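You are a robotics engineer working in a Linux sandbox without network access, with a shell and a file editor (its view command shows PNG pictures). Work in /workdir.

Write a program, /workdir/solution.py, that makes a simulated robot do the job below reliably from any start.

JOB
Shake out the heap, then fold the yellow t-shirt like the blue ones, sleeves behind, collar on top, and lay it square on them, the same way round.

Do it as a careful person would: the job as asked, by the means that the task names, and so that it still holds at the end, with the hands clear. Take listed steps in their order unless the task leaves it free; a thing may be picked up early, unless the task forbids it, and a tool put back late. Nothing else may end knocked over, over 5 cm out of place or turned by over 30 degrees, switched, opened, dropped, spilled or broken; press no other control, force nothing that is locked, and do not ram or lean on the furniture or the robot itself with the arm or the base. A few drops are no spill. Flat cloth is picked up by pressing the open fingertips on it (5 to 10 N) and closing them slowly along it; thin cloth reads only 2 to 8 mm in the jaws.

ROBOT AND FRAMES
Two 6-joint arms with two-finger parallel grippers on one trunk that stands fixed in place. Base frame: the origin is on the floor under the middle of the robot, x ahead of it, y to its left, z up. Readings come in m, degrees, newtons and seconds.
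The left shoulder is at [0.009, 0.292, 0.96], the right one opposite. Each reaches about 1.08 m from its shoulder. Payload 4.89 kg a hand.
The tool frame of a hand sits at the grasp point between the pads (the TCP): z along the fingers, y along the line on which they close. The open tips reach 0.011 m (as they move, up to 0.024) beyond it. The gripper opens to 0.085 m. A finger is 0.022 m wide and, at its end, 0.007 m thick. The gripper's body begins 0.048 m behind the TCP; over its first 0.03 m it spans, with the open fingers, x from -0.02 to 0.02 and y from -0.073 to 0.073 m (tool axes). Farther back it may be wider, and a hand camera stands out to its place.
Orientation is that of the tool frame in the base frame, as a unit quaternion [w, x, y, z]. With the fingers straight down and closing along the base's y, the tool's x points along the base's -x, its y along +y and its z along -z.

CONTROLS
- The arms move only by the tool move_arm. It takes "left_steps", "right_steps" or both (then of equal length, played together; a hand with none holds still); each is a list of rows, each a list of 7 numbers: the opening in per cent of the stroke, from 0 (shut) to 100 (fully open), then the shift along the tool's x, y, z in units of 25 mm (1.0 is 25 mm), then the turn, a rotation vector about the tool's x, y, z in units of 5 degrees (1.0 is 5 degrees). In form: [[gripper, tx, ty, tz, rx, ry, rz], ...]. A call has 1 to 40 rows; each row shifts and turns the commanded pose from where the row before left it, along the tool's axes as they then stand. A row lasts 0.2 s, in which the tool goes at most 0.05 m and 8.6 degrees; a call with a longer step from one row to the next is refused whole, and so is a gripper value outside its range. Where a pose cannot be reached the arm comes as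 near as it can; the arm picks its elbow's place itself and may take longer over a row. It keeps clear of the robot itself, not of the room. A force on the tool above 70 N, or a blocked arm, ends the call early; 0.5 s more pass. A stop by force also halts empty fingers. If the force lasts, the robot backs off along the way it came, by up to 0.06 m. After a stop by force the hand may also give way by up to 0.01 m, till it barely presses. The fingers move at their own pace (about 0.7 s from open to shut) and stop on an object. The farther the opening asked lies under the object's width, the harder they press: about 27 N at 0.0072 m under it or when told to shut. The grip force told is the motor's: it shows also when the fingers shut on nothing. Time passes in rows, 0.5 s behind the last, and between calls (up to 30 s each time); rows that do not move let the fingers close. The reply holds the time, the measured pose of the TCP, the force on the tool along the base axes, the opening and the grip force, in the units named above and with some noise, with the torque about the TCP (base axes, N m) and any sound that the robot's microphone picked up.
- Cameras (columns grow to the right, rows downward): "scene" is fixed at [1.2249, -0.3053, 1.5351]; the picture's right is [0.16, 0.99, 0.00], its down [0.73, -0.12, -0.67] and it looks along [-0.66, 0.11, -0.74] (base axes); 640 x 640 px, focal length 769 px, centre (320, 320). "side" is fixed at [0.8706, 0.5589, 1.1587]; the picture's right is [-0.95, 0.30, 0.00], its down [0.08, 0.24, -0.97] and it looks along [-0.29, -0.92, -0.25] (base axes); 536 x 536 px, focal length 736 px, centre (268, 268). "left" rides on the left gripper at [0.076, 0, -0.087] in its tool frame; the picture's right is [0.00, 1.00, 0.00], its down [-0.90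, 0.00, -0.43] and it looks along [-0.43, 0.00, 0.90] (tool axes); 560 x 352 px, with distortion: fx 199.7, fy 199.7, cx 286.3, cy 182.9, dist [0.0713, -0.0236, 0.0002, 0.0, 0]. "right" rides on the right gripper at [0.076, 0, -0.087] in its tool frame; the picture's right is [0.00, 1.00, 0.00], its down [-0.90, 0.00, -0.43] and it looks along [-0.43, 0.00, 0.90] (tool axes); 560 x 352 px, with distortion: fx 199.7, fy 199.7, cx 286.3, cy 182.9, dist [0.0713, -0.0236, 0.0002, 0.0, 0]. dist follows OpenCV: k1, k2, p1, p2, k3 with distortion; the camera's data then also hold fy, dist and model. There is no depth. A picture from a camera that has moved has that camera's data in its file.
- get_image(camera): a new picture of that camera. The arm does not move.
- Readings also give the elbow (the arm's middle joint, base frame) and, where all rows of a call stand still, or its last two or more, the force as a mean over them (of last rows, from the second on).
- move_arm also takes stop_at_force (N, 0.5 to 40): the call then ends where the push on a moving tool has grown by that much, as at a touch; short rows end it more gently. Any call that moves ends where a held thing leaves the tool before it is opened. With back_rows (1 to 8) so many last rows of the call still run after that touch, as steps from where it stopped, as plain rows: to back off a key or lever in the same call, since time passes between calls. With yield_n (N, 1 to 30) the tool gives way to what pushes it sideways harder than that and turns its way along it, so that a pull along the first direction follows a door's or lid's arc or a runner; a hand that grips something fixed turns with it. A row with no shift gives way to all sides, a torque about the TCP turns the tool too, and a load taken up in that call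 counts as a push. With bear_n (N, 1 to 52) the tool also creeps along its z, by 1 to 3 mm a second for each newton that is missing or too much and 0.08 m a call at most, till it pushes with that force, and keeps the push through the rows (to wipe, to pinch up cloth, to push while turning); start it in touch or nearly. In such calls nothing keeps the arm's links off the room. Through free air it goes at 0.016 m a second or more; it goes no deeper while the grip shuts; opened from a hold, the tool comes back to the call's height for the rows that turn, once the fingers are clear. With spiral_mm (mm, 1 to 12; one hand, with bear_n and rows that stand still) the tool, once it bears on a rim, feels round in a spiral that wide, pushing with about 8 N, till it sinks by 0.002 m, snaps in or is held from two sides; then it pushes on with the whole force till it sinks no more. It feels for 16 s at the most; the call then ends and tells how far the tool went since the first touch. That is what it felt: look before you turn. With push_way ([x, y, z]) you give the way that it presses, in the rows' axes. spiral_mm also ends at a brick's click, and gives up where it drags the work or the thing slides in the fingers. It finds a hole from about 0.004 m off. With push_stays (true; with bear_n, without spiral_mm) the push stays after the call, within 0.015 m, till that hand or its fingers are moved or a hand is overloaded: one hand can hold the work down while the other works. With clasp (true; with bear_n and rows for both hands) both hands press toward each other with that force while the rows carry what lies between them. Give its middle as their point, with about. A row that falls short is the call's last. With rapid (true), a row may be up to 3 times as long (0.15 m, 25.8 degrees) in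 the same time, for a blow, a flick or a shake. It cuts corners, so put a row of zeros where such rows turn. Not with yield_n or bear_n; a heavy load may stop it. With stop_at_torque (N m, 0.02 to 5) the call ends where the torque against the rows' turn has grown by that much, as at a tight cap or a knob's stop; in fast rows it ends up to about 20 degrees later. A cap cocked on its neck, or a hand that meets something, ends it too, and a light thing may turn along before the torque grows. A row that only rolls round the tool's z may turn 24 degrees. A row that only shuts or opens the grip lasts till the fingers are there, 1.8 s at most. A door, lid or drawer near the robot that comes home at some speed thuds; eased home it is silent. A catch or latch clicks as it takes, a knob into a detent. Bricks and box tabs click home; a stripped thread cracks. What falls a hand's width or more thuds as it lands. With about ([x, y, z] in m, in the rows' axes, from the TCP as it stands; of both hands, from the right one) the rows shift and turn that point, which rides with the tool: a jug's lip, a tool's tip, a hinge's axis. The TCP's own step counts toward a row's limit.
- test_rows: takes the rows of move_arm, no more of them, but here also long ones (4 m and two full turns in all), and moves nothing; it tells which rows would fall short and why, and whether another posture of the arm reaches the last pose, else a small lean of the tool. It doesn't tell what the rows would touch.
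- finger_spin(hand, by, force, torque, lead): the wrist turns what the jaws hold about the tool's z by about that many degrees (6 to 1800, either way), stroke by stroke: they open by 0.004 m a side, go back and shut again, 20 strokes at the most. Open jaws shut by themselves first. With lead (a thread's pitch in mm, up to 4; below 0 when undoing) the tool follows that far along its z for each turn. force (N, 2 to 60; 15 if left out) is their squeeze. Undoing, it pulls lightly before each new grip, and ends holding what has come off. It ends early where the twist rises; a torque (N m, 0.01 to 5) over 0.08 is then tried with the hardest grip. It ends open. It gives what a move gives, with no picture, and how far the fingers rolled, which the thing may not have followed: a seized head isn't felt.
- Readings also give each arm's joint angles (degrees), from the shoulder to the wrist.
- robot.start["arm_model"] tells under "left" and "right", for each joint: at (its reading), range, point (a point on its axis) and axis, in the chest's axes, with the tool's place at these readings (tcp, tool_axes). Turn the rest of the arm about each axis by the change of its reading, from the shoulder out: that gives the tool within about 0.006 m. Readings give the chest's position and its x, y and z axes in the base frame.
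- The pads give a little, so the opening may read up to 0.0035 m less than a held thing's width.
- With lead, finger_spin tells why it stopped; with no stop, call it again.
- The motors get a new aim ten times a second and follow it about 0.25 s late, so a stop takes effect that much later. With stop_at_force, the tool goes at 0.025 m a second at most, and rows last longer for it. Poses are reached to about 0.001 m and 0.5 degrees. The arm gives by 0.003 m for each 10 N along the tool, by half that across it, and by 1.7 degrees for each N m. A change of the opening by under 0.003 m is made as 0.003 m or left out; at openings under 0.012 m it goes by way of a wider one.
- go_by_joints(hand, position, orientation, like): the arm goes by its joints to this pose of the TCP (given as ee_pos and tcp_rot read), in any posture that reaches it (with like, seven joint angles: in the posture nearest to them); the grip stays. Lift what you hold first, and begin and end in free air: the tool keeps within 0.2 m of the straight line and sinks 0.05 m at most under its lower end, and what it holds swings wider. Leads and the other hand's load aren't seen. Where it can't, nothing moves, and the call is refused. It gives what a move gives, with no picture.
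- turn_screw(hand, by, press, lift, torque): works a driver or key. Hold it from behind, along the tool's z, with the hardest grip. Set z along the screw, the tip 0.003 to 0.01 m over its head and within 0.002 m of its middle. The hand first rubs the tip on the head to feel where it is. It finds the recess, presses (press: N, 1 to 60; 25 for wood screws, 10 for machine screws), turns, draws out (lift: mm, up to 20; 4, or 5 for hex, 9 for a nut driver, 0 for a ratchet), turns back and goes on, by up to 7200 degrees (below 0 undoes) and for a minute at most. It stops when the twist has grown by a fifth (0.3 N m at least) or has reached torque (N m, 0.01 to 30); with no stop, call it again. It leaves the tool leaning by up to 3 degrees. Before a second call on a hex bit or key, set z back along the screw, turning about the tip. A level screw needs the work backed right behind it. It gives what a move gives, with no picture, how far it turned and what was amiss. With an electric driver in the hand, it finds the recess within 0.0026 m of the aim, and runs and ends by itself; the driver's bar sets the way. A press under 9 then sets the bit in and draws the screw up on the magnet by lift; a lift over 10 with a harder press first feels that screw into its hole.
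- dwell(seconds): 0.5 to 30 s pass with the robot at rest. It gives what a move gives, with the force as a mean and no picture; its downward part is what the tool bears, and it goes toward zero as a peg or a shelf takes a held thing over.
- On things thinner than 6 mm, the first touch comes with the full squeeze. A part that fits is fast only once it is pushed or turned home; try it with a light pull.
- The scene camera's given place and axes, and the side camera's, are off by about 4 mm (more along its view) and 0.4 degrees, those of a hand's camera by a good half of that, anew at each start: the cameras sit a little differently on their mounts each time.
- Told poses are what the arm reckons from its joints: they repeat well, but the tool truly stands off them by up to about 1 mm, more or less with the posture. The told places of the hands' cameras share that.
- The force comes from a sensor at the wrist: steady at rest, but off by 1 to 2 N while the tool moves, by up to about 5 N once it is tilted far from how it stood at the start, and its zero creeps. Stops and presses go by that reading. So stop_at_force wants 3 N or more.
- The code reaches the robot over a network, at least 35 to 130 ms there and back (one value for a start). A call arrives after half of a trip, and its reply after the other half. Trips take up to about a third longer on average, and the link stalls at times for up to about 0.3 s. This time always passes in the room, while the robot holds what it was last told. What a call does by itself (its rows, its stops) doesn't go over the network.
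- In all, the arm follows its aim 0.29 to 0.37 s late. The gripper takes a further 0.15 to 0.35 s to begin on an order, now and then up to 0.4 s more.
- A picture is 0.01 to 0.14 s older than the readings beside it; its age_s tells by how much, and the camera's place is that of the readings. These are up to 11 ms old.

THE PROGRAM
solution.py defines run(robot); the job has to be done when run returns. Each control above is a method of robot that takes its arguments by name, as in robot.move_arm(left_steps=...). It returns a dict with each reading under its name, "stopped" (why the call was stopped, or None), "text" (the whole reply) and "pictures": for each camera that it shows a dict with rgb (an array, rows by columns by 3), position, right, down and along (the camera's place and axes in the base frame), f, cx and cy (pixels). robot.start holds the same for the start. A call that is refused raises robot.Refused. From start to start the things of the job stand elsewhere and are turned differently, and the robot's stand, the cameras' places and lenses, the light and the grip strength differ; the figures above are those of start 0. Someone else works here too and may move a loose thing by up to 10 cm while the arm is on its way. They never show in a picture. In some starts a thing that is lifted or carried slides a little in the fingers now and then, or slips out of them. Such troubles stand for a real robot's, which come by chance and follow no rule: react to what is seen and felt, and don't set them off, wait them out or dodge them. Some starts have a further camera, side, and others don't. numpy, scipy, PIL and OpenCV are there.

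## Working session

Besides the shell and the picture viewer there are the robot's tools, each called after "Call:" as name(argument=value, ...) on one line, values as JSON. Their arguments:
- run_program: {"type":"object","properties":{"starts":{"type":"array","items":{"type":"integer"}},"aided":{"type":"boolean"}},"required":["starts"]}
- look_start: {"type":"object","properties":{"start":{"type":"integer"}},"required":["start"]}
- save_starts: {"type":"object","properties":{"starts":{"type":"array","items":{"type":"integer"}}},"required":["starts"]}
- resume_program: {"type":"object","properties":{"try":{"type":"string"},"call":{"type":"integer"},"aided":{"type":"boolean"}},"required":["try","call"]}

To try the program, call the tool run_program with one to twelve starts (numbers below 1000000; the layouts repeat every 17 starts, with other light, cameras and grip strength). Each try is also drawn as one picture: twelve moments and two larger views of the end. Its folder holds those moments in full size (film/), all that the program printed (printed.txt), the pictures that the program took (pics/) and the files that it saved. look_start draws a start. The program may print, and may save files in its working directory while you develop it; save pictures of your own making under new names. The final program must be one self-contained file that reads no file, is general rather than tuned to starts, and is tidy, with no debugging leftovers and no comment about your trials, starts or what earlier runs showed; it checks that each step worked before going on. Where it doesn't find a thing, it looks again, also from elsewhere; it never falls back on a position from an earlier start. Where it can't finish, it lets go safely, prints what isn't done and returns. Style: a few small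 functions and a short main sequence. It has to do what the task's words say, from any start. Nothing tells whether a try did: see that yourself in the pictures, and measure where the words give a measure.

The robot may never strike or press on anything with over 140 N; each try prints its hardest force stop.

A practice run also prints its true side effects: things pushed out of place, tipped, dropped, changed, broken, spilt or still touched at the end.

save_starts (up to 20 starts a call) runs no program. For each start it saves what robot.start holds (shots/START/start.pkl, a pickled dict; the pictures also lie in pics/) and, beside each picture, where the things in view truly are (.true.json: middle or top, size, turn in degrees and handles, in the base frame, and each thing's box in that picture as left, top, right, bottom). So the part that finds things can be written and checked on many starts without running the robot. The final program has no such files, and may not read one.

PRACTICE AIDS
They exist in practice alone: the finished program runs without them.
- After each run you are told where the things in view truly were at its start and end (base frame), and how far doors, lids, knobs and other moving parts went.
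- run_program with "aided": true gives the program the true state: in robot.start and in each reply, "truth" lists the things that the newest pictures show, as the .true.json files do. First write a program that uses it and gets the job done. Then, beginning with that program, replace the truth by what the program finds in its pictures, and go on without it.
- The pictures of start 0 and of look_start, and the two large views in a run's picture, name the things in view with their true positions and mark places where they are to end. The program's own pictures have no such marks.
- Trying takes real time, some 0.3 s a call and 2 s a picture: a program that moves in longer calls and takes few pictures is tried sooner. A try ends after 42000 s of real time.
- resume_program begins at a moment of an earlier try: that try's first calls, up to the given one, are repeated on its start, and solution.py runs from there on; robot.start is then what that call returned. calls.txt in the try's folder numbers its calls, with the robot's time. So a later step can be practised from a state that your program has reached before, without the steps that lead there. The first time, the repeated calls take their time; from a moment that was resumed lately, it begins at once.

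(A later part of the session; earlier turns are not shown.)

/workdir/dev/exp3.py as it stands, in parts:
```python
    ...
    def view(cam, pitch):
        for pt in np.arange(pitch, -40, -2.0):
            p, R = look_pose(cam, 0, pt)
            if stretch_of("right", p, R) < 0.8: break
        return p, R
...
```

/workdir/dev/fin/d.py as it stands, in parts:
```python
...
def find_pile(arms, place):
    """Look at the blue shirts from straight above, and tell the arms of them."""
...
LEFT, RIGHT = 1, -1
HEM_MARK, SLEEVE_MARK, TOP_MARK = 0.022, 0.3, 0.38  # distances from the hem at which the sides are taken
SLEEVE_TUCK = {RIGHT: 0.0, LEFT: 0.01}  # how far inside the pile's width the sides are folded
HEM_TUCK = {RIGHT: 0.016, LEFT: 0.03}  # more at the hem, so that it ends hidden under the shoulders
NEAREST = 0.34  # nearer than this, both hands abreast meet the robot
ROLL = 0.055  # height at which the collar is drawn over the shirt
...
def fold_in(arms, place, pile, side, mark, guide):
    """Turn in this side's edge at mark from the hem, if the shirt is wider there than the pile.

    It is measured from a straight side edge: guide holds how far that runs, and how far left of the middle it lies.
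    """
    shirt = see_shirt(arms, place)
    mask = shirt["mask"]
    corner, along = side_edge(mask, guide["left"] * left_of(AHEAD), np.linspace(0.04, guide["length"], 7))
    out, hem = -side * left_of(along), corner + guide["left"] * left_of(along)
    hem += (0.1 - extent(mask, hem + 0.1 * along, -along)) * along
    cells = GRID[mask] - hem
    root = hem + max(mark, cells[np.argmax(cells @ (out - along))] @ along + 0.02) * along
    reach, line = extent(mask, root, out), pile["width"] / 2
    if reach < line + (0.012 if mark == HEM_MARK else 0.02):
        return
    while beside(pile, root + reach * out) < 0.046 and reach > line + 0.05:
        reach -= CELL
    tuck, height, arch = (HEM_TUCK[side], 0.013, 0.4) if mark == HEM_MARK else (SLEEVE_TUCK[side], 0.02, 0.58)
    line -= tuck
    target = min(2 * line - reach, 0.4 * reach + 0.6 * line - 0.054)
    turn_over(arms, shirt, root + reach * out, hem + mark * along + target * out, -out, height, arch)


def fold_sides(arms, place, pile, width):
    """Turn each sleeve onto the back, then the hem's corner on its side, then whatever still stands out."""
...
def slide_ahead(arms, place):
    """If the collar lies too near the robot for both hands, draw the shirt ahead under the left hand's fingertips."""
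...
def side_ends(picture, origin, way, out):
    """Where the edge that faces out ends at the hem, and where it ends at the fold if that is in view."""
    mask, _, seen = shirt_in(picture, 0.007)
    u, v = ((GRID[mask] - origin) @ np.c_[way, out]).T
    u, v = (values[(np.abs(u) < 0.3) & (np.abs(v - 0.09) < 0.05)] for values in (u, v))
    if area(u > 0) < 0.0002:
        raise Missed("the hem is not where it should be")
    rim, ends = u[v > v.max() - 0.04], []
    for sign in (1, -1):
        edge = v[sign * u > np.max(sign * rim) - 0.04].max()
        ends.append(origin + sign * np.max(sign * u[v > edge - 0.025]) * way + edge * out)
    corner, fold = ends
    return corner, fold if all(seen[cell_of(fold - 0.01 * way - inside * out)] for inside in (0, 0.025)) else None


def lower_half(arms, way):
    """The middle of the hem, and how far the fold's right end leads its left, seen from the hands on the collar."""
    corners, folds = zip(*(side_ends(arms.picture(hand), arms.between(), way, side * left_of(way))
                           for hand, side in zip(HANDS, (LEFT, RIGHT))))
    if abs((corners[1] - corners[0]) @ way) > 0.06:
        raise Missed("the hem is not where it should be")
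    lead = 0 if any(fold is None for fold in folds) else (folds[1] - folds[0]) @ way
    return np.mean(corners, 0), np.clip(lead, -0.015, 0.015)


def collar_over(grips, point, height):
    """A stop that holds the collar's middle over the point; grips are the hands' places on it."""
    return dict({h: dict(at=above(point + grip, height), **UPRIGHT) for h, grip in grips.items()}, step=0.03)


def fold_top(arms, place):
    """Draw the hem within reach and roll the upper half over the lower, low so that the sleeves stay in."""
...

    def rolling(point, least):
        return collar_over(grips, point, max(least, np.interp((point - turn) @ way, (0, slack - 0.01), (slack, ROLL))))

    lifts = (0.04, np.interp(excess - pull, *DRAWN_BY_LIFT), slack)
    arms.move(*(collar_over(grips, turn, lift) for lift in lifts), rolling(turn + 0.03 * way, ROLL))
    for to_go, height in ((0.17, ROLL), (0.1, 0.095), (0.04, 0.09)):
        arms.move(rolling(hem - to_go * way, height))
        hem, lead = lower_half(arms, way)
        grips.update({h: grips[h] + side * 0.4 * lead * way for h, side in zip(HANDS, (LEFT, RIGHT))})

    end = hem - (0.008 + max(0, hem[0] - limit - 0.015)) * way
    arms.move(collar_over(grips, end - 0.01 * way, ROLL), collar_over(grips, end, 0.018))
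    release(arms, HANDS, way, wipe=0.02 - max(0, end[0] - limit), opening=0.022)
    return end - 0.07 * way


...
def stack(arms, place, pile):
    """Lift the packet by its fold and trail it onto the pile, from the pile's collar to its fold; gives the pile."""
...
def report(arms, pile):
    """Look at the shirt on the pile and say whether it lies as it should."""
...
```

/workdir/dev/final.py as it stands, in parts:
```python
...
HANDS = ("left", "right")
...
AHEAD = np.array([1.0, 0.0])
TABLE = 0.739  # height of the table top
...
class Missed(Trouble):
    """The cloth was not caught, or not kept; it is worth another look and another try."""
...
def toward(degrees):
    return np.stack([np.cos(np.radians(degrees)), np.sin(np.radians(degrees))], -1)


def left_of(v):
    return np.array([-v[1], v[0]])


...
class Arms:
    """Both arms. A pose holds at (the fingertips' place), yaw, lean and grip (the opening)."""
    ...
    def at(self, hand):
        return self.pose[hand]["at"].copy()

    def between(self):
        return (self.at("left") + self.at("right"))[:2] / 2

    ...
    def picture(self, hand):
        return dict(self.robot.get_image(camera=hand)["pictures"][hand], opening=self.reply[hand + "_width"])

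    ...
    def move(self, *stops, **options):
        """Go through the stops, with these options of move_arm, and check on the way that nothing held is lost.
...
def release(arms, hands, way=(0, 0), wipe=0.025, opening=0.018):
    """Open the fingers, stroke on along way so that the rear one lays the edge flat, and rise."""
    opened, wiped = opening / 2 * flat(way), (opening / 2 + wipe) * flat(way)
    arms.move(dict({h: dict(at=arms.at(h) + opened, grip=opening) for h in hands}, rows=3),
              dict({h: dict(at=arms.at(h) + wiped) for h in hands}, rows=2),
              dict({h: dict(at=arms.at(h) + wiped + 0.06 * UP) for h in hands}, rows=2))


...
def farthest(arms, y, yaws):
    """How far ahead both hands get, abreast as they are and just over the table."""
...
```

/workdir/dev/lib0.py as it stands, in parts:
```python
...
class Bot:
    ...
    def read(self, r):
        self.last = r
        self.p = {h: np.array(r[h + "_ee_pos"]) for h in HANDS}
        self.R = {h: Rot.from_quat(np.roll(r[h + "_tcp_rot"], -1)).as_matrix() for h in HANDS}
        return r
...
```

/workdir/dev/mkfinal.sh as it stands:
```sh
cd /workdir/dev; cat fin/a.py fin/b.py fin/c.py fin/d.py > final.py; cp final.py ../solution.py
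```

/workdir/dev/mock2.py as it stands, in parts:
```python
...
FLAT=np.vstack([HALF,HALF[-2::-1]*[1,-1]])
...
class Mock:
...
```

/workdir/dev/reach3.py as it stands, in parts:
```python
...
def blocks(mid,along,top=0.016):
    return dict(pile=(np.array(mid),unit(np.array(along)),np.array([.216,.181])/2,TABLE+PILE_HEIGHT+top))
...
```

View /workdir/runs/030_start849094/film.png

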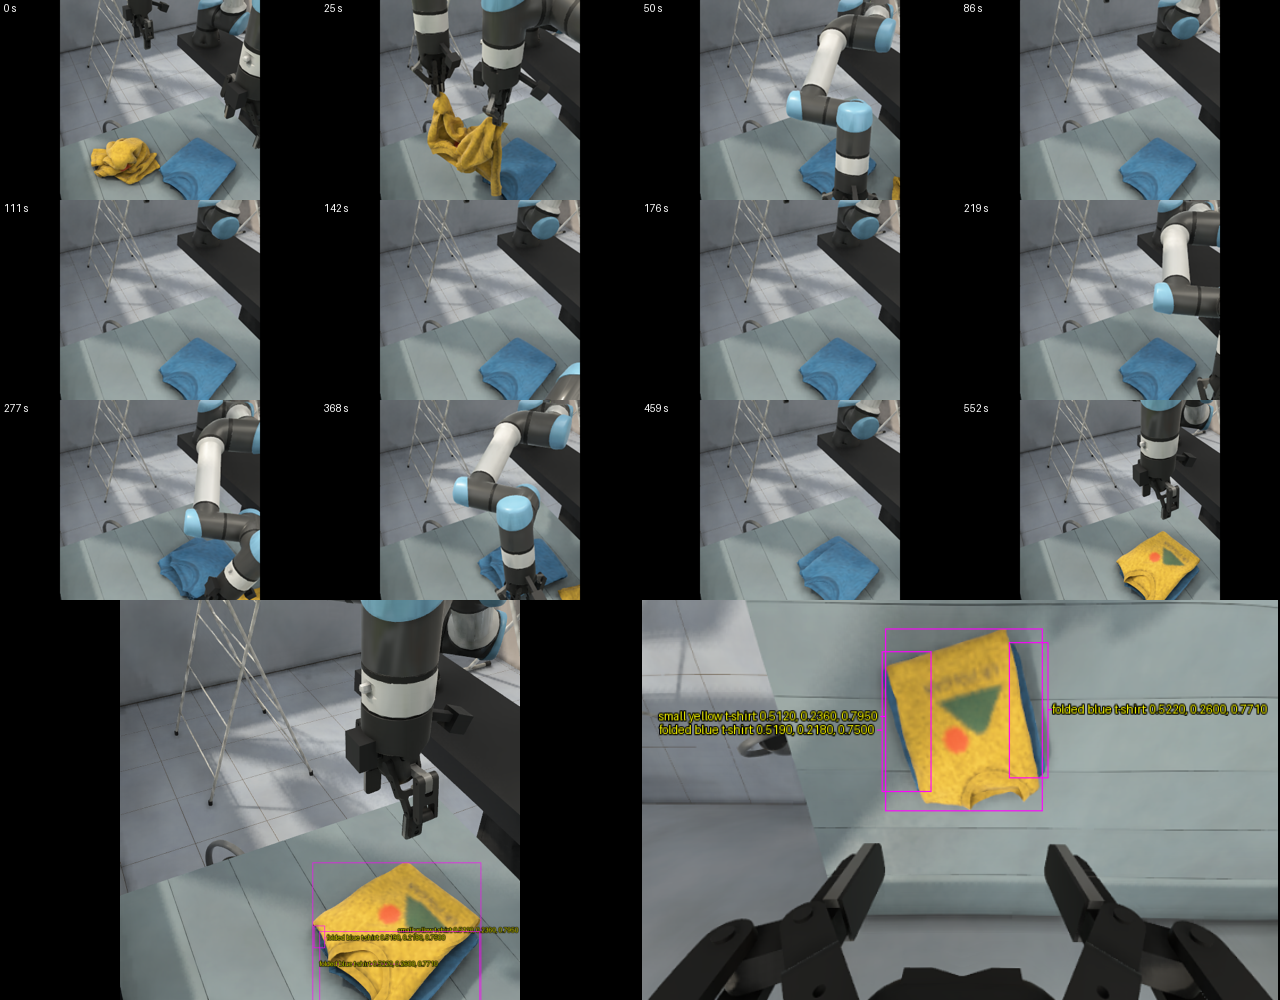

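```bash
cd /workdir/dev; cat > endviews.py <<'E'
import sys,cv2,numpy as np
# endviews.py out run... : the two large end views of film.png, cropped round the shirt
out=sys.argv[1]; ims=[]; S=400
for run in sys.argv[2:]:
    im=cv2.imread(f'/workdir/runs/{run}/film.png')
    for part in (im[600:,:640],im[600:,640:]):
        b,g,r=np.moveaxis(part.astype(float),-1,0); m=((np.minimum(r,g)-b)/(part.max(-1)+12.)>0.25)&(r>g*1.05)
        m=cv2.morphologyEx(m.astype(np.uint8),cv2.MORPH_OPEN,np.ones((5,5)))
        n,lab,st,cen=cv2.connectedComponentsWithStats(m)
        x,y,w,h=st[1+np.argmax(st[1:,4]),:4] if n>1 else (220,100,200,200)
        c=cv2.getRectSubPix(part,(max(w,h)+40,)*2,(float(x+w/2),float(y+h/2)))
        c=cv2.resize(c,(S,S),interpolation=cv2.INTER_CUBIC); cv2.putText(c,run,(6,16),0,0.55,(0,0,255),2); ims.append(c)
while len(ims)%4: ims.append(np.zeros((S,S,3),np.uint8))
cv2.imwrite(out,np.vstack([np.hstack(ims[i:i+4]) for i in range(0,len(ims),4)]))
E
python endviews.py /tmp/f1.png 030_start{803959,551904,540758,198221,830877,193464}; python endviews.py /tmp/f2.png 030_start{776449,948235,457143,581315,849094,592517}
```

```text
(no output)
```

View /tmp/f1.png

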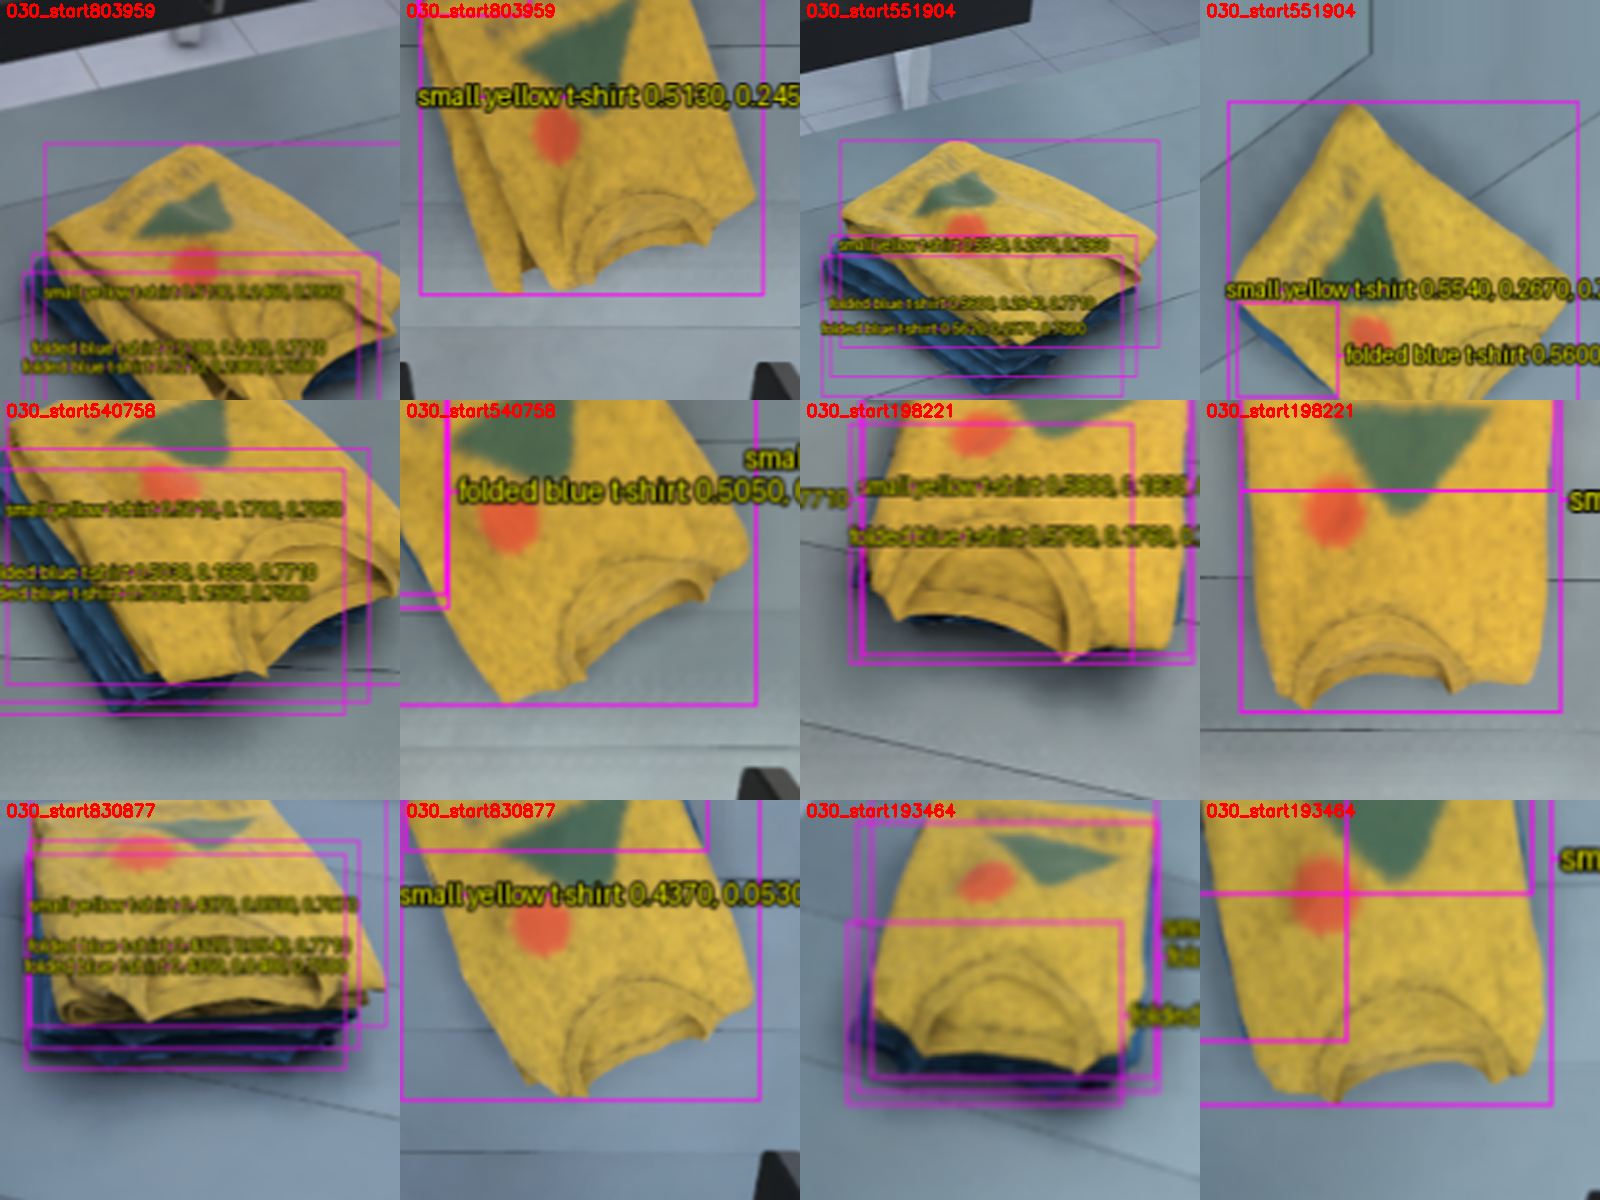

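View /tmp/f2.png

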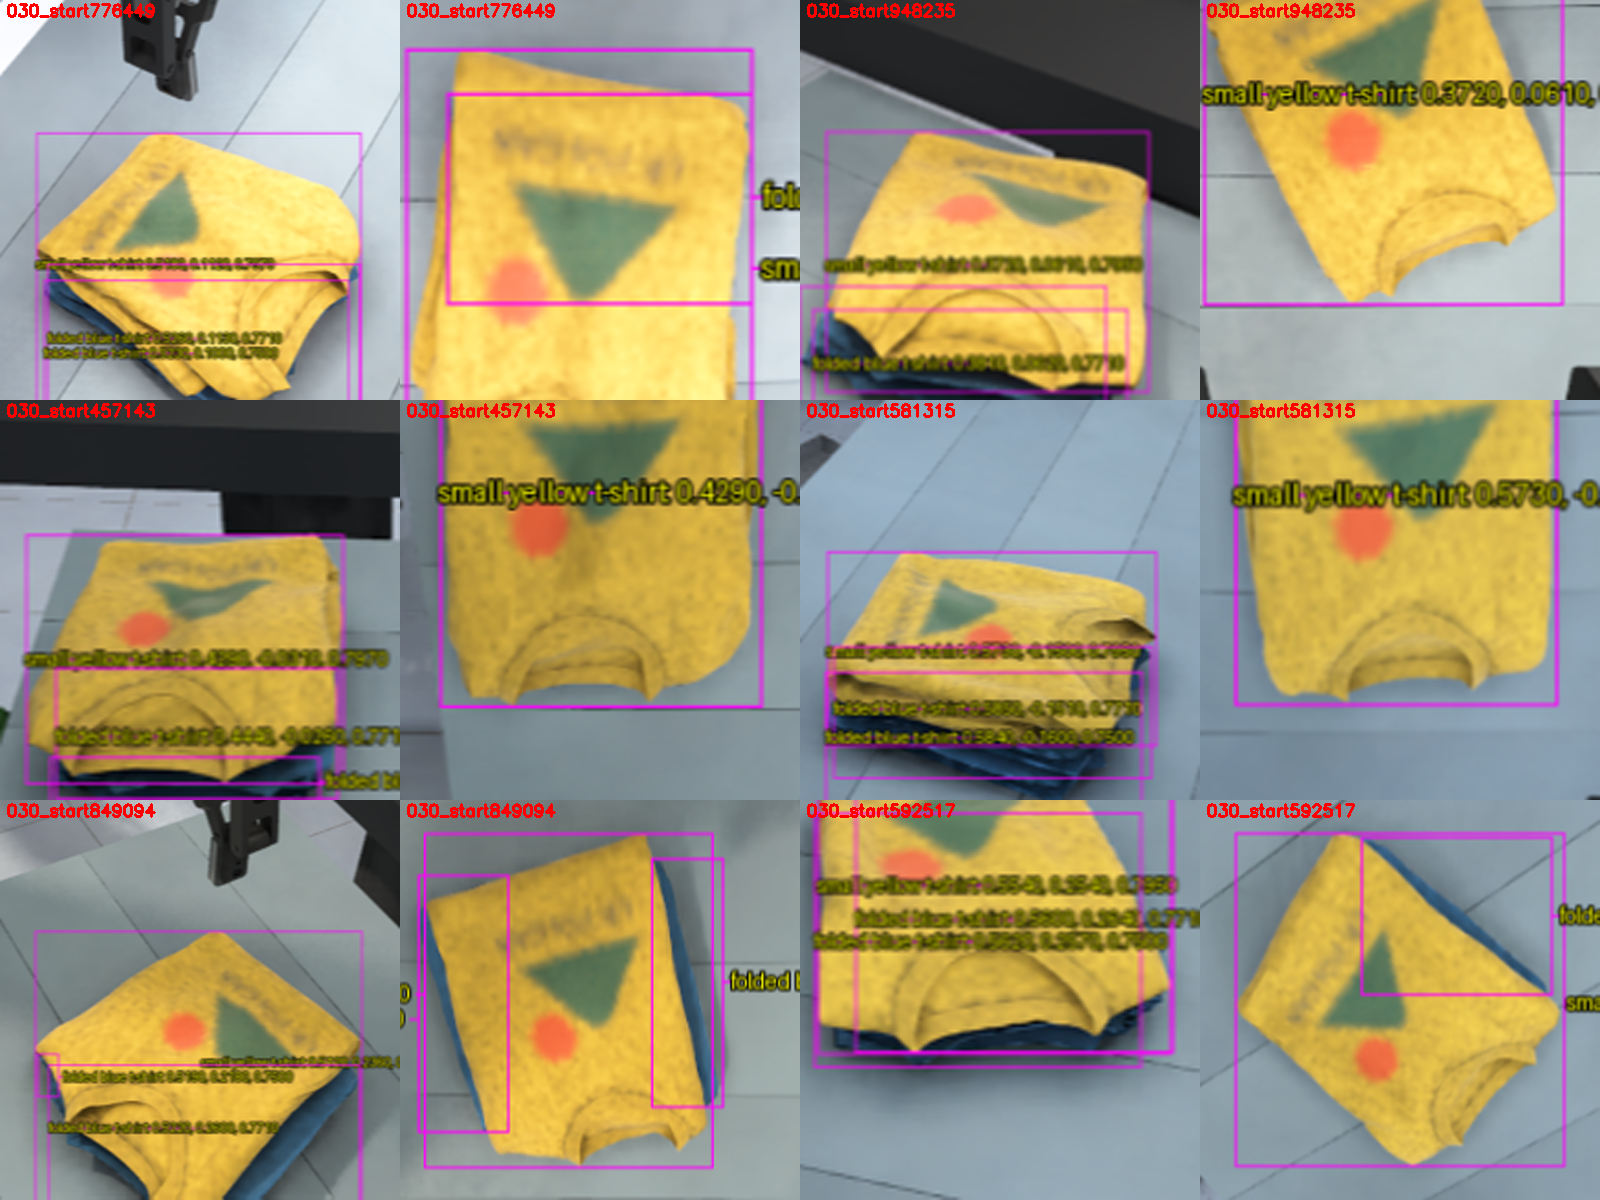

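```bash
cd /workdir/dev; cat > endviews.py <<'E'
import sys,cv2,numpy as np
# endviews.py out run... : the second large end view of film.png, cropped round the shirt
out=sys.argv[1]; ims=[]; S=400
for run in sys.argv[2:]:
    im=cv2.imread(f'/workdir/runs/{run}/film.png'); part=im[600:,640:]
    b,g,r=np.moveaxis(part.astype(float),-1,0); m=((np.minimum(r,g)-b)/(part.max(-1)+12.)>0.25)&(r>g*1.08)
    m=cv2.morphologyEx(cv2.morphologyEx(m.astype(np.uint8),cv2.MORPH_OPEN,np.ones((4,4))),cv2.MORPH_CLOSE,np.ones((25,25)))
    n,lab,st,cen=cv2.connectedComponentsWithStats(m)
    x,y,w,h=st[1+np.argmax(st[1:,4]),:4]
    c=cv2.getRectSubPix(part,(max(w,h)+30,)*2,(float(x+w/2),float(y+h/2)))
    c=cv2.resize(c,(S,S),interpolation=cv2.INTER_CUBIC); cv2.putText(c,run,(6,16),0,0.55,(0,0,255),2); ims.append(c)
while len(ims)%4: ims.append(np.zeros((S,S,3),np.uint8))
cv2.imwrite(out,np.vstack([np.hstack(ims[i:i+4]) for i in range(0,len(ims),4)]))
E
python endviews.py /tmp/f1.png 030_start{803959,551904,540758,198221,830877,193464,776449,948235,457143,581315,849094,592517}
for r in 849094 592517 551904; do echo == $r; awk '{if($4=="get_image") printf "[%s@%.0f] ", $1,$2; else printf "%.1f ", $2-p; p=$2}' ../runs/030_start$r/calls.txt; echo; done
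```

```text
== 849094
1.9 [2@2] [3@2] 3.7 [5@6] 4.4 [7@10] 1.0 [9@11] 3.3 [11@15] [12@15] 3.1 [14@18] [15@18] 1.8 2.1 2.7 3.0 2.6 2.5 2.2 2.7 2.7 4.2 [26@44] 5.7 [28@50] [29@50] 2.6 1.9 3.2 2.2 2.6 2.0 1.5 2.1 4.6 [39@73] 1.0 [41@74] 1.2 [43@75] 2.9 [45@78] 1.6 2.6 3.1 2.2 2.5 [51@90] 1.2 [53@92] 2.9 [55@94] 1.6 1.9 1.9 2.1 2.6 [61@105] 1.1 [63@106] 1.0 [65@107] 1.0 [67@108] 3.0 [69@111] 1.6 2.0 3.1 2.1 2.5 [75@122] 2.6 [77@125] 1.6 1.9 2.5 2.2 2.5 [83@136] 1.1 [85@137] 1.0 [87@138] 1.0 [89@139] 2.8 1.3 2.7 1.2 2.8 [95@150] 5.3 [97@155] [98@155] 1.6 1.9 2.8 2.5 1.0 [104@165] [105@165] 2.0 2.7 4.9 [109@175] 1.4 0.9 [112@177] 1.6 [114@179] 1.0 [116@180] 5.7 [118@186] [119@186] 1.8 2.0 2.6 2.3 2.3 1.4 2.5 2.3 2.1 2.8 4.5 [131@213] 1.2 [133@214] 5.0 [135@219] [136@219] 1.8 2.7 2.5 2.5 2.5 1.5 1.2 2.3 2.1 2.1 2.9 4.8 [149@248] 1.0 [151@249] 4.7 [153@254] [154@254] 1.9 2.1 3.1 1.3 4.1 [160@267] 1.0 [162@268] 4.5 [164@272] [165@273] 1.8 2.9 2.2 3.1 3.5 2.3 2.1 2.7 4.2 [175@297] 1.0 [177@298] 5.4 [179@304] [180@304] 2.8 2.7 2.2 2.8 3.4 2.3 2.1 2.7 4.3 [190@330] 1.0 [192@331] 6.0 [194@337] [195@337] 1.8 2.6 3.1 1.8 2.0 1.2 2.4 2.1 2.1 2.7 4.4 [207@363] 4.7 [209@368] [210@368] 1.6 1.9 2.7 2.3 3.0 2.1 1.3 3.1 4.7 [220@391] 5.7 [222@397] [223@397] 1.6 2.0 3.0 3.0 2.4 2.4 1.7 2.2 4.7 [233@420] 1.1 [235@421] 2.9 [237@424] 1.7 2.5 3.2 2.1 2.5 [243@436] 2.8 [245@439] 1.6 1.9 2.0 2.1 2.5 [251@449] 1.0 [253@450] 1.1 [255@451] 1.1 [257@452] 2.9 [259@455] 1.7 2.6 3.2 2.1 2.5 [265@467] 2.7 [267@470] 1.6 1.9 2.6 2.1 2.7 [273@481] 1.1 [275@482] 1.2 [277@483] 1.0 [279@484] 2.7 1.3 2.7 1.1 2.9 [285@495] 5.0 [287@500] [288@500] 1.6 2.7 2.3 2.1 2.2 [294@512] [295@512] 1.7 [297@513] [298@514] 1.2 [300@515] [301@515] 1.7 3.1 3.8 [305@524] 3.9 [307@528] 5.2 [309@533] [310@533] 1.6 2.8 2.4 2.3 [315@542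] [316@542] 2.6 2.1 2.1 3.6 [321@552] 
== 592517
1.7 [2@2] [3@2] 4.1 [5@6] 4.8 [7@11] 1.9 [9@13] 3.8 [11@17] [12@17] 3.3 [14@20] [15@20] 1.9 2.6 3.4 2.8 2.7 2.4 2.2 3.0 2.7 4.2 [26@48] 5.6 [28@54] [29@54] 2.4 2.5 2.7 2.2 3.0 3.0 4.0 2.1 5.4 [39@82] 5.6 [41@88] [42@88] 2.4 2.6 3.7 2.3 3.0 3.0 2.5 3.0 4.7 [52@115] 1.0 [54@116] 1.2 [56@117] 3.1 [58@120] 1.6 3.0 3.2 2.1 2.7 [64@133] 2.1 [66@135] 3.1 [68@138] 1.7 1.9 1.9 2.2 2.5 [74@149] 1.2 [76@150] 1.4 [78@152] 1.2 [80@153] 2.1 [82@155] 1.2 [84@156] 1.2 [86@158] 1.2 [88@159] 2.6 [90@162] 1.7 1.9 3.1 2.1 2.7 [96@173] 2.8 [98@176] 1.7 1.9 1.9 2.3 2.7 [104@187] 1.0 [106@188] 1.0 [108@189] 1.1 [110@190] 2.7 1.3 2.9 1.9 2.8 [116@202] 5.8 [118@208] [119@208] 2.5 2.1 2.8 3.2 0.9 [125@220] [126@220] 1.7 [128@222] [129@222] 1.5 [131@223] [132@224] 1.6 2.1 4.8 [136@232] 3.8 [138@236] 5.7 [140@242] [141@242] 2.5 1.9 2.4 2.1 [146@251] [147@251] 2.6 2.3 2.1 4.8 [152@263] 
== 551904
2.2 [2@2] [3@3] 3.8 [5@6] 4.9 [7@12] 2.1 [9@14] 4.4 [11@18] [12@18] 4.2 [14@23] [15@23] 1.9 2.7 3.0 2.6 2.8 2.7 2.4 2.3 2.9 4.4 [26@51] 5.7 [28@57] [29@57] 1.7 2.0 3.8 2.3 2.6 3.1 2.4 3.2 4.8 [39@83] 1.1 [41@85] 3.0 [43@88] 1.7 2.0 3.3 2.2 2.7 [49@100] 2.9 [51@103] 1.7 2.0 2.1 2.2 2.7 [57@114] 1.1 [59@115] 1.1 [61@116] 1.1 [63@118] 2.9 [65@121] 1.7 2.0 3.3 2.2 2.6 [71@133] 2.7 [73@136] 1.7 2.0 2.1 2.2 2.6 [79@146] 1.1 [81@148] 1.1 [83@149] 1.1 [85@150] 2.8 1.4 3.0 1.3 2.9 [91@162] 5.4 [93@167] [94@168] 1.7 2.8 2.9 3.5 1.0 [100@180] [101@180] 1.7 [103@182] [104@182] 1.6 [106@184] [107@184] 1.9 2.2 5.7 [111@194] 3.8 [113@198] 6.0 [115@204] [116@204] 2.6 3.2 3.5 2.4 [121@216] [122@216] 2.7 2.1 3.1 5.7 [127@230] 
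```

View /tmp/f1.png

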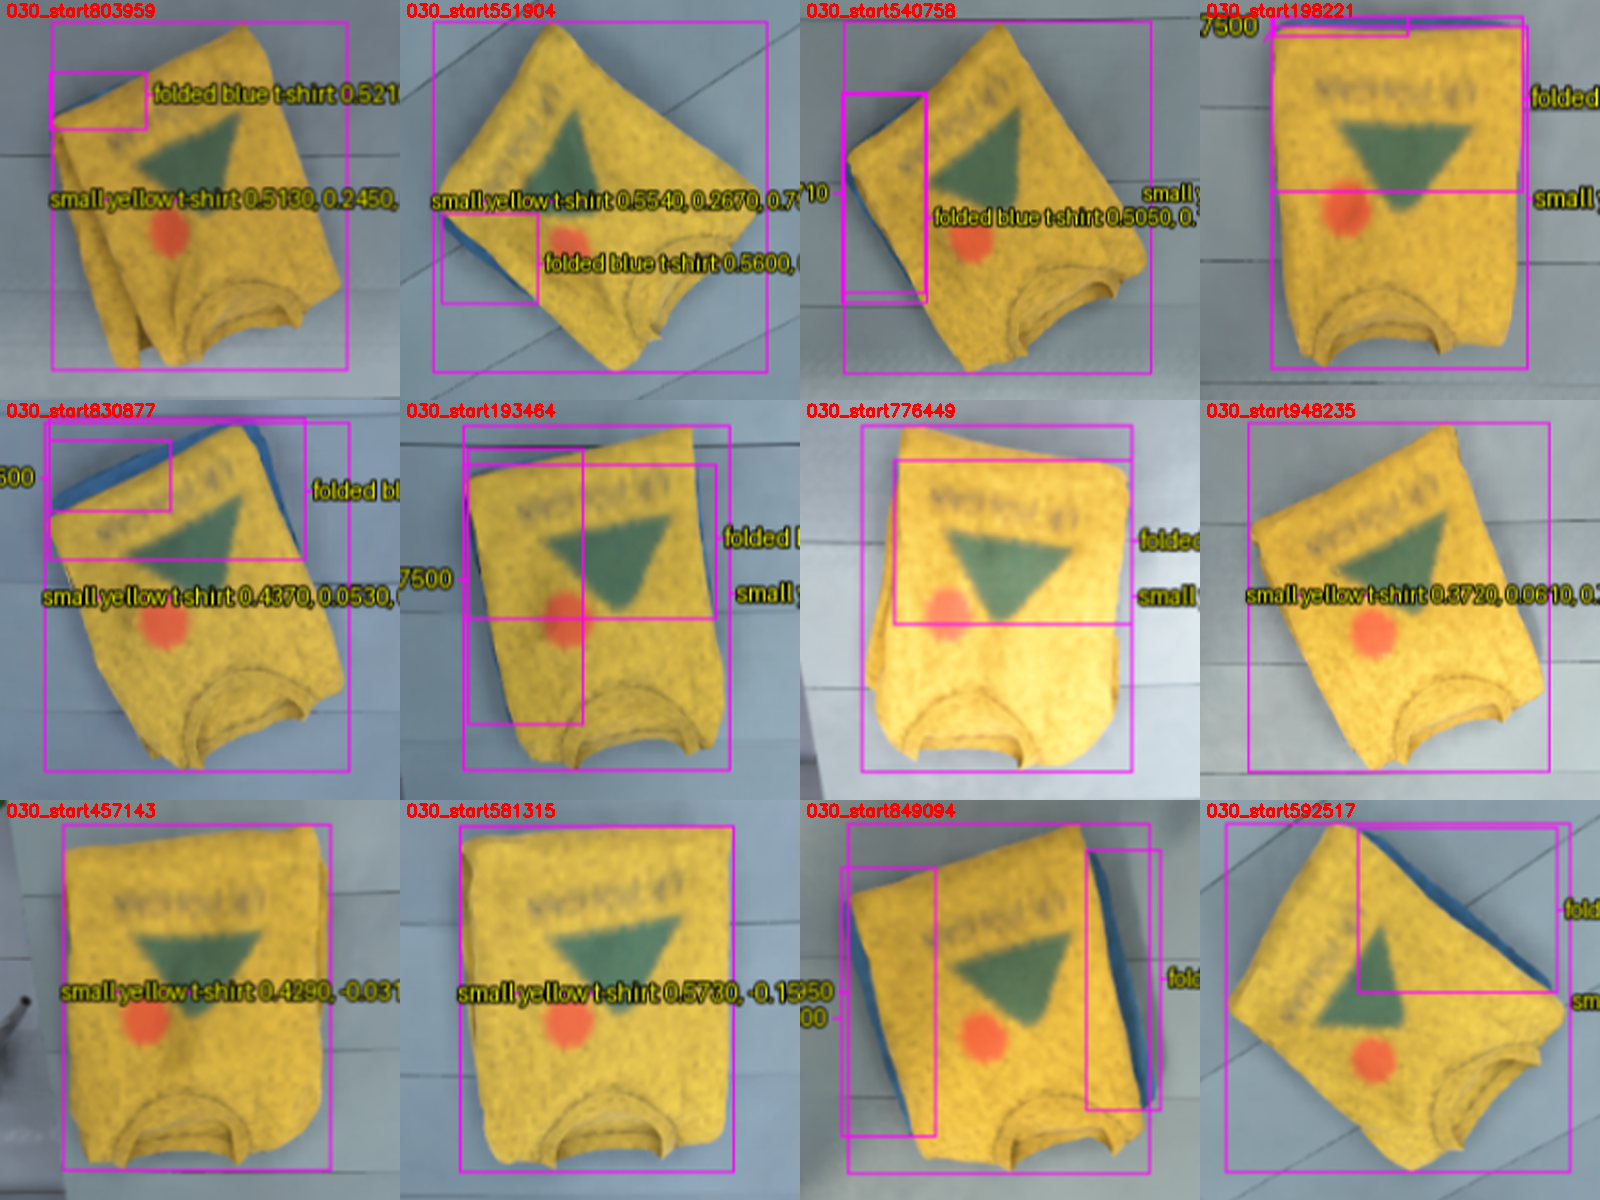

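```bash
cd /workdir/dev; awk '{if($4=="get_image") printf "[%s@%.0f] ", $1,$2; else printf "%s:%.1f ", $1,$2-p; p=$2}' ../runs/030_start803959/calls.txt; echo; sed -n 100,106p ../runs/030_start849094/calls.txt; cp -r fin fin_030; python - <<'E'
def sub(path, old, new):
    s=open(path).read(); assert s.count(old)==1,(path,old,s.count(old)); open(path,'w').write(s.replace(old,new))
sub('fin/d.py','''    """Where the edge that faces out ends at the hem, and where it ends at the fold if that is in view."""''',
'''    """Where the edge that faces out ends at the hem and at the fold; None for an end that is not in view."""''')
sub('fin/d.py','''        raise Missed("the hem is not where it should be")
    rim, ends''','''        return None, None
    rim, ends''')
s=open('fin/d.py').read()
i=s.index('def lower_half('); j=s.index('def collar_over(')
s=s[:i]+'''def lower_half(arms, way, expected):
    """The middle of the hem, and how far the fold's right end leads its left, seen from the hands on the collar.

    While the hanging top hides a corner, the hem counts as lying where it is expected.
    """
    corners, folds = zip(*(side_ends(arms.picture(hand), arms.between(), way, side * left_of(way))
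                           for hand, side in zip(HANDS, (LEFT, RIGHT))))
    if any(corner is None for corner in corners) or abs((corners[1] - corners[0]) @ way) > 0.04:
        return expected, 0
    lead = 0 if any(fold is None for fold in folds) else (folds[1] - folds[0]) @ way
    return np.mean(corners, 0), np.clip(lead, -0.015, 0.015)


'''+s[j:]
open('fin/d.py','w').write(s)
sub('fin/d.py','hem, lead = lower_half(arms, way)','hem, lead = lower_half(arms, way, hem)')
sub('fin/d.py','''HEM_TUCK = {RIGHT: 0.016, LEFT: 0.03}  # more at the hem, so that it ends hidden under the shoulders
''','''HEM_TUCK = {RIGHT: 0.024, LEFT: 0.048}  # more at the hem, so that it ends hidden and one corner holds the other
HEM_HEIGHT = {RIGHT: 0.013, LEFT: 0.022}  # at which its corners are let go
''')
sub('fin/d.py','''    tuck, height, arch = (HEM_TUCK[side], 0.013, 0.4) if mark == HEM_MARK else (SLEEVE_TUCK[side], 0.02, 0.58)
''','''    at_hem = mark == HEM_MARK
    tuck, height, arch = (HEM_TUCK[side], HEM_HEIGHT[side], 0.4) if at_hem else (SLEEVE_TUCK[side], 0.02, 0.58)
''')
E
bash mkfinal.sh; cat > exp5.py <<'E'


# ---------------------------------------------------------------- DEV experiment
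def show(r, tag):
    if "clock" in r and tag != "pic":
        print(tag, r["clock"], r.get("stopped") or "", *(f"{h[0]} {np.round(r[h+'_ee_pos'],3)} w{r[h+'_width']}" for h in HANDS))
    for t in r.get("truth", []):
        if "yellow" in t["name"] and tag == "pic": print("    truth", t.get("own_corners"), t.get("neck")); break

class Spy:
    def __init__(self, robot): self.r, self.start, self.Refused, self.watch = robot, robot.start, robot.Refused, False
    def get_image(self, **k):
        r = self.r.get_image(**k); show(r, "pic"); return r
    def move_arm(self, **k):
        r = self.r.move_arm(**k)
        if self.watch or r["stopped"]: show(r, f"move {len(k.get('left_steps', k.get('right_steps')))}")
        if self.watch: self.get_image(camera="scene"); self.get_image(camera="right")
        return r

_side_ends, _turn_over = side_ends, turn_over
def side_ends(picture, origin, way, out):
    r = _side_ends(picture, origin, way, out); print("  side_ends", origin, out, r); return r
def turn_over(arms, shirt, *a):
    print("turn_over", *a); _turn_over(arms, shirt, *a)

def run(robot):
    np.set_printoptions(precision=3, suppress=True)
    spy = Spy(robot); arms = Arms(spy); show(robot.start, "start")
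    arms.blocks["wall"] = (np.array([1.37, 0]), AHEAD, np.array([0.5, 2]), TABLE + 0.18)
    arms.blocks["pile"] = (np.array([0.513, 0.24]), toward(20), np.array([0.106, 0.089]), TABLE + 0.058)
    if robot.start["clock"] > 150:
        for h in HANDS: arms.pose[h]["grip"] = 0.0
        way, collar = np.array([1.0, 0.0]), arms.between()
        grips = {h: arms.at(h)[:2] - collar for h in HANDS}
        limit = farthest(arms, collar[1], {h: arms.pose[h]["yaw"] for h in HANDS}) - 0.035
        hem, turn, slack = np.array([limit - 0.01, collar[1]]), np.array([0.34, collar[1]]), 0.21
        print("limit", limit, arms.pose)
        def rolling(point, least):
            return collar_over(grips, point, max(least, np.interp((point - turn) @ way, (0, slack - 0.01), (slack, ROLL))))
        for to_go, height in ((0.17, ROLL), (0.1, 0.095), (0.04, 0.09)):
            if to_go < 0.15: arms.move(rolling(hem - to_go * way, height))
            hem, lead = lower_half(arms, way, hem)
            print("hem", hem, lead)
            grips.update({h: grips[h] + side * 0.4 * lead * way for h, side in zip(HANDS, (LEFT, RIGHT))})
        end = hem - (0.008 + max(0, hem[0] - limit - 0.015)) * way
        arms.move(collar_over(grips, end - 0.01 * way, ROLL), collar_over(grips, end, 0.018))
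        release(arms, HANDS, way, wipe=0.02 - max(0, end[0] - limit), opening=0.022)
        place, pile = end - 0.07 * way, dict(middle=np.array([0.513, 0.24]))
    else:
        place, pile = np.array([0.5, 0.55]), find_pile(arms, np.array([0.513, 0.24]))
        fold_sides(arms, place, pile, 0.312)
        slide_ahead(arms, place)
        place = fold_top(arms, place)
    pile = find_pile(arms, pile["middle"])
    spy.watch = True
    pile = stack(arms, place, pile)
    spy.watch = False
    report(arms, pile)
E
cat final.py exp5.py > ../solution.py; python - <<'E'
import sys; sys.path.insert(0,'/workdir/dev')
from mock2 import *
for clock in (160,90):
    mod={}; exec(open('/workdir/solution.py').read(),mod); mod['V']={}
    m=Mock(12,mod); m.start=dict(m.start,clock=clock); m.origin=np.array([0.72,0.55]); m.poly=FLAT*[-1,1]+m.origin; m.releases=2
    if clock>150:
        m.releases=6; m.poly=np.array([(.53,.47),(.53,.63),(.33,.63),(.33,.47)])
        m.start.update(left_ee_pos=[.355,.61,.97],right_ee_pos=[.355,.49,.97],left_width=.003,right_width=.003)
        for h,y,l in (('left',-89,(0,-6)),('right',111,(0,18))): m.start[h+'_tcp_rot']=np.roll(Rot.from_matrix(mod['tool_axes'](y,np.array(l,float))[0]).as_quat(),1).tolist()
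    m.r=dict(m.start)
    import io,contextlib; b=io.StringIO()
    with contextlib.redirect_stdout(b): mod['run'](m)
    print([l for l in b.getvalue().split('\n') if l[:4] in('Done','Not ','turn','hem ')])
E
```

```text
1:1.9 [2@2] [3@2] 4:3.8 [5@6] 6:4.6 [7@10] 8:1.1 [9@12] 10:3.2 [11@15] [12@15] 13:3.1 [14@18] [15@18] 16:1.9 17:2.9 18:3.0 19:3.7 20:3.6 21:2.6 22:2.2 23:3.0 24:2.8 25:4.2 [26@48] 27:5.0 [28@53] [29@54] 30:1.7 31:2.9 32:2.6 33:1.9 34:2.4 35:3.0 36:1.4 37:3.1 38:4.6 [39@77] 40:1.1 [41@78] 42:2.9 [43@81] 44:1.8 45:2.6 46:3.1 47:2.2 48:2.6 [49@94] 50:2.9 [51@96] 52:1.7 53:1.9 54:2.0 55:2.2 56:2.5 [57@107] 58:1.0 [59@108] 60:1.1 [61@109] 62:1.1 [63@110] 64:2.9 [65@113] 66:1.6 67:2.7 68:3.2 69:2.1 70:2.6 [71@126] 72:2.9 [73@128] 74:1.7 75:2.0 76:3.2 77:2.1 78:2.6 [79@140] 80:1.0 [81@141] 82:1.1 [83@142] 84:1.1 [85@144] 86:2.7 87:1.3 88:2.8 89:1.1 90:2.8 [91@154] 92:5.9 [93@160] [94@160] 95:2.6 96:2.6 97:2.5 98:2.2 99:1.3 [100@172] [101@172] 102:1.8 [103@174] [104@174] 105:2.2 [106@176] [107@176] 108:2.0 109:3.2 110:2.0 111:4.6 [112@188] 113:4.4 [114@193] 115:4.9 [116@198] [117@198] 118:1.7 119:3.1 120:2.3 121:2.3 [122@207] [123@208] 124:2.6 125:2.1 126:2.2 127:3.8 [128@218] 
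100 158.7 s move_arm
101 161.5 s move_arm
102 164.0 s move_arm
103 165.0 s move_arm
104 165.0 s get_image
105 165.2 s get_image
106 167.2 s move_arm
['hem [0.528 0.549] 0.0', 'hem [0.528 0.55 ] 0.0', 'hem [0.53 0.55] 0.0020000040531158447', "Done: the shirt lies folded on the pile, its edges within 0.9 cm and its size within 0.7 cm of the pile's."]
['turn_over [0.423 0.351] [0.423 0.583] [0. 1.] 0.02 0.58', 'turn_over [0.701 0.399] [0.701 0.583] [0. 1.] 0.013 0.4', 'turn_over [0.423 0.757] [0.423 0.517] [-0. -1.] 0.02 0.58', 'turn_over [0.701 0.701] [0.701 0.478] [ 0. -1.] 0.022 0.4', "Done: the shirt lies folded on the pile, its edges within 0.9 cm and its size within 0.7 cm of the pile's."]
```

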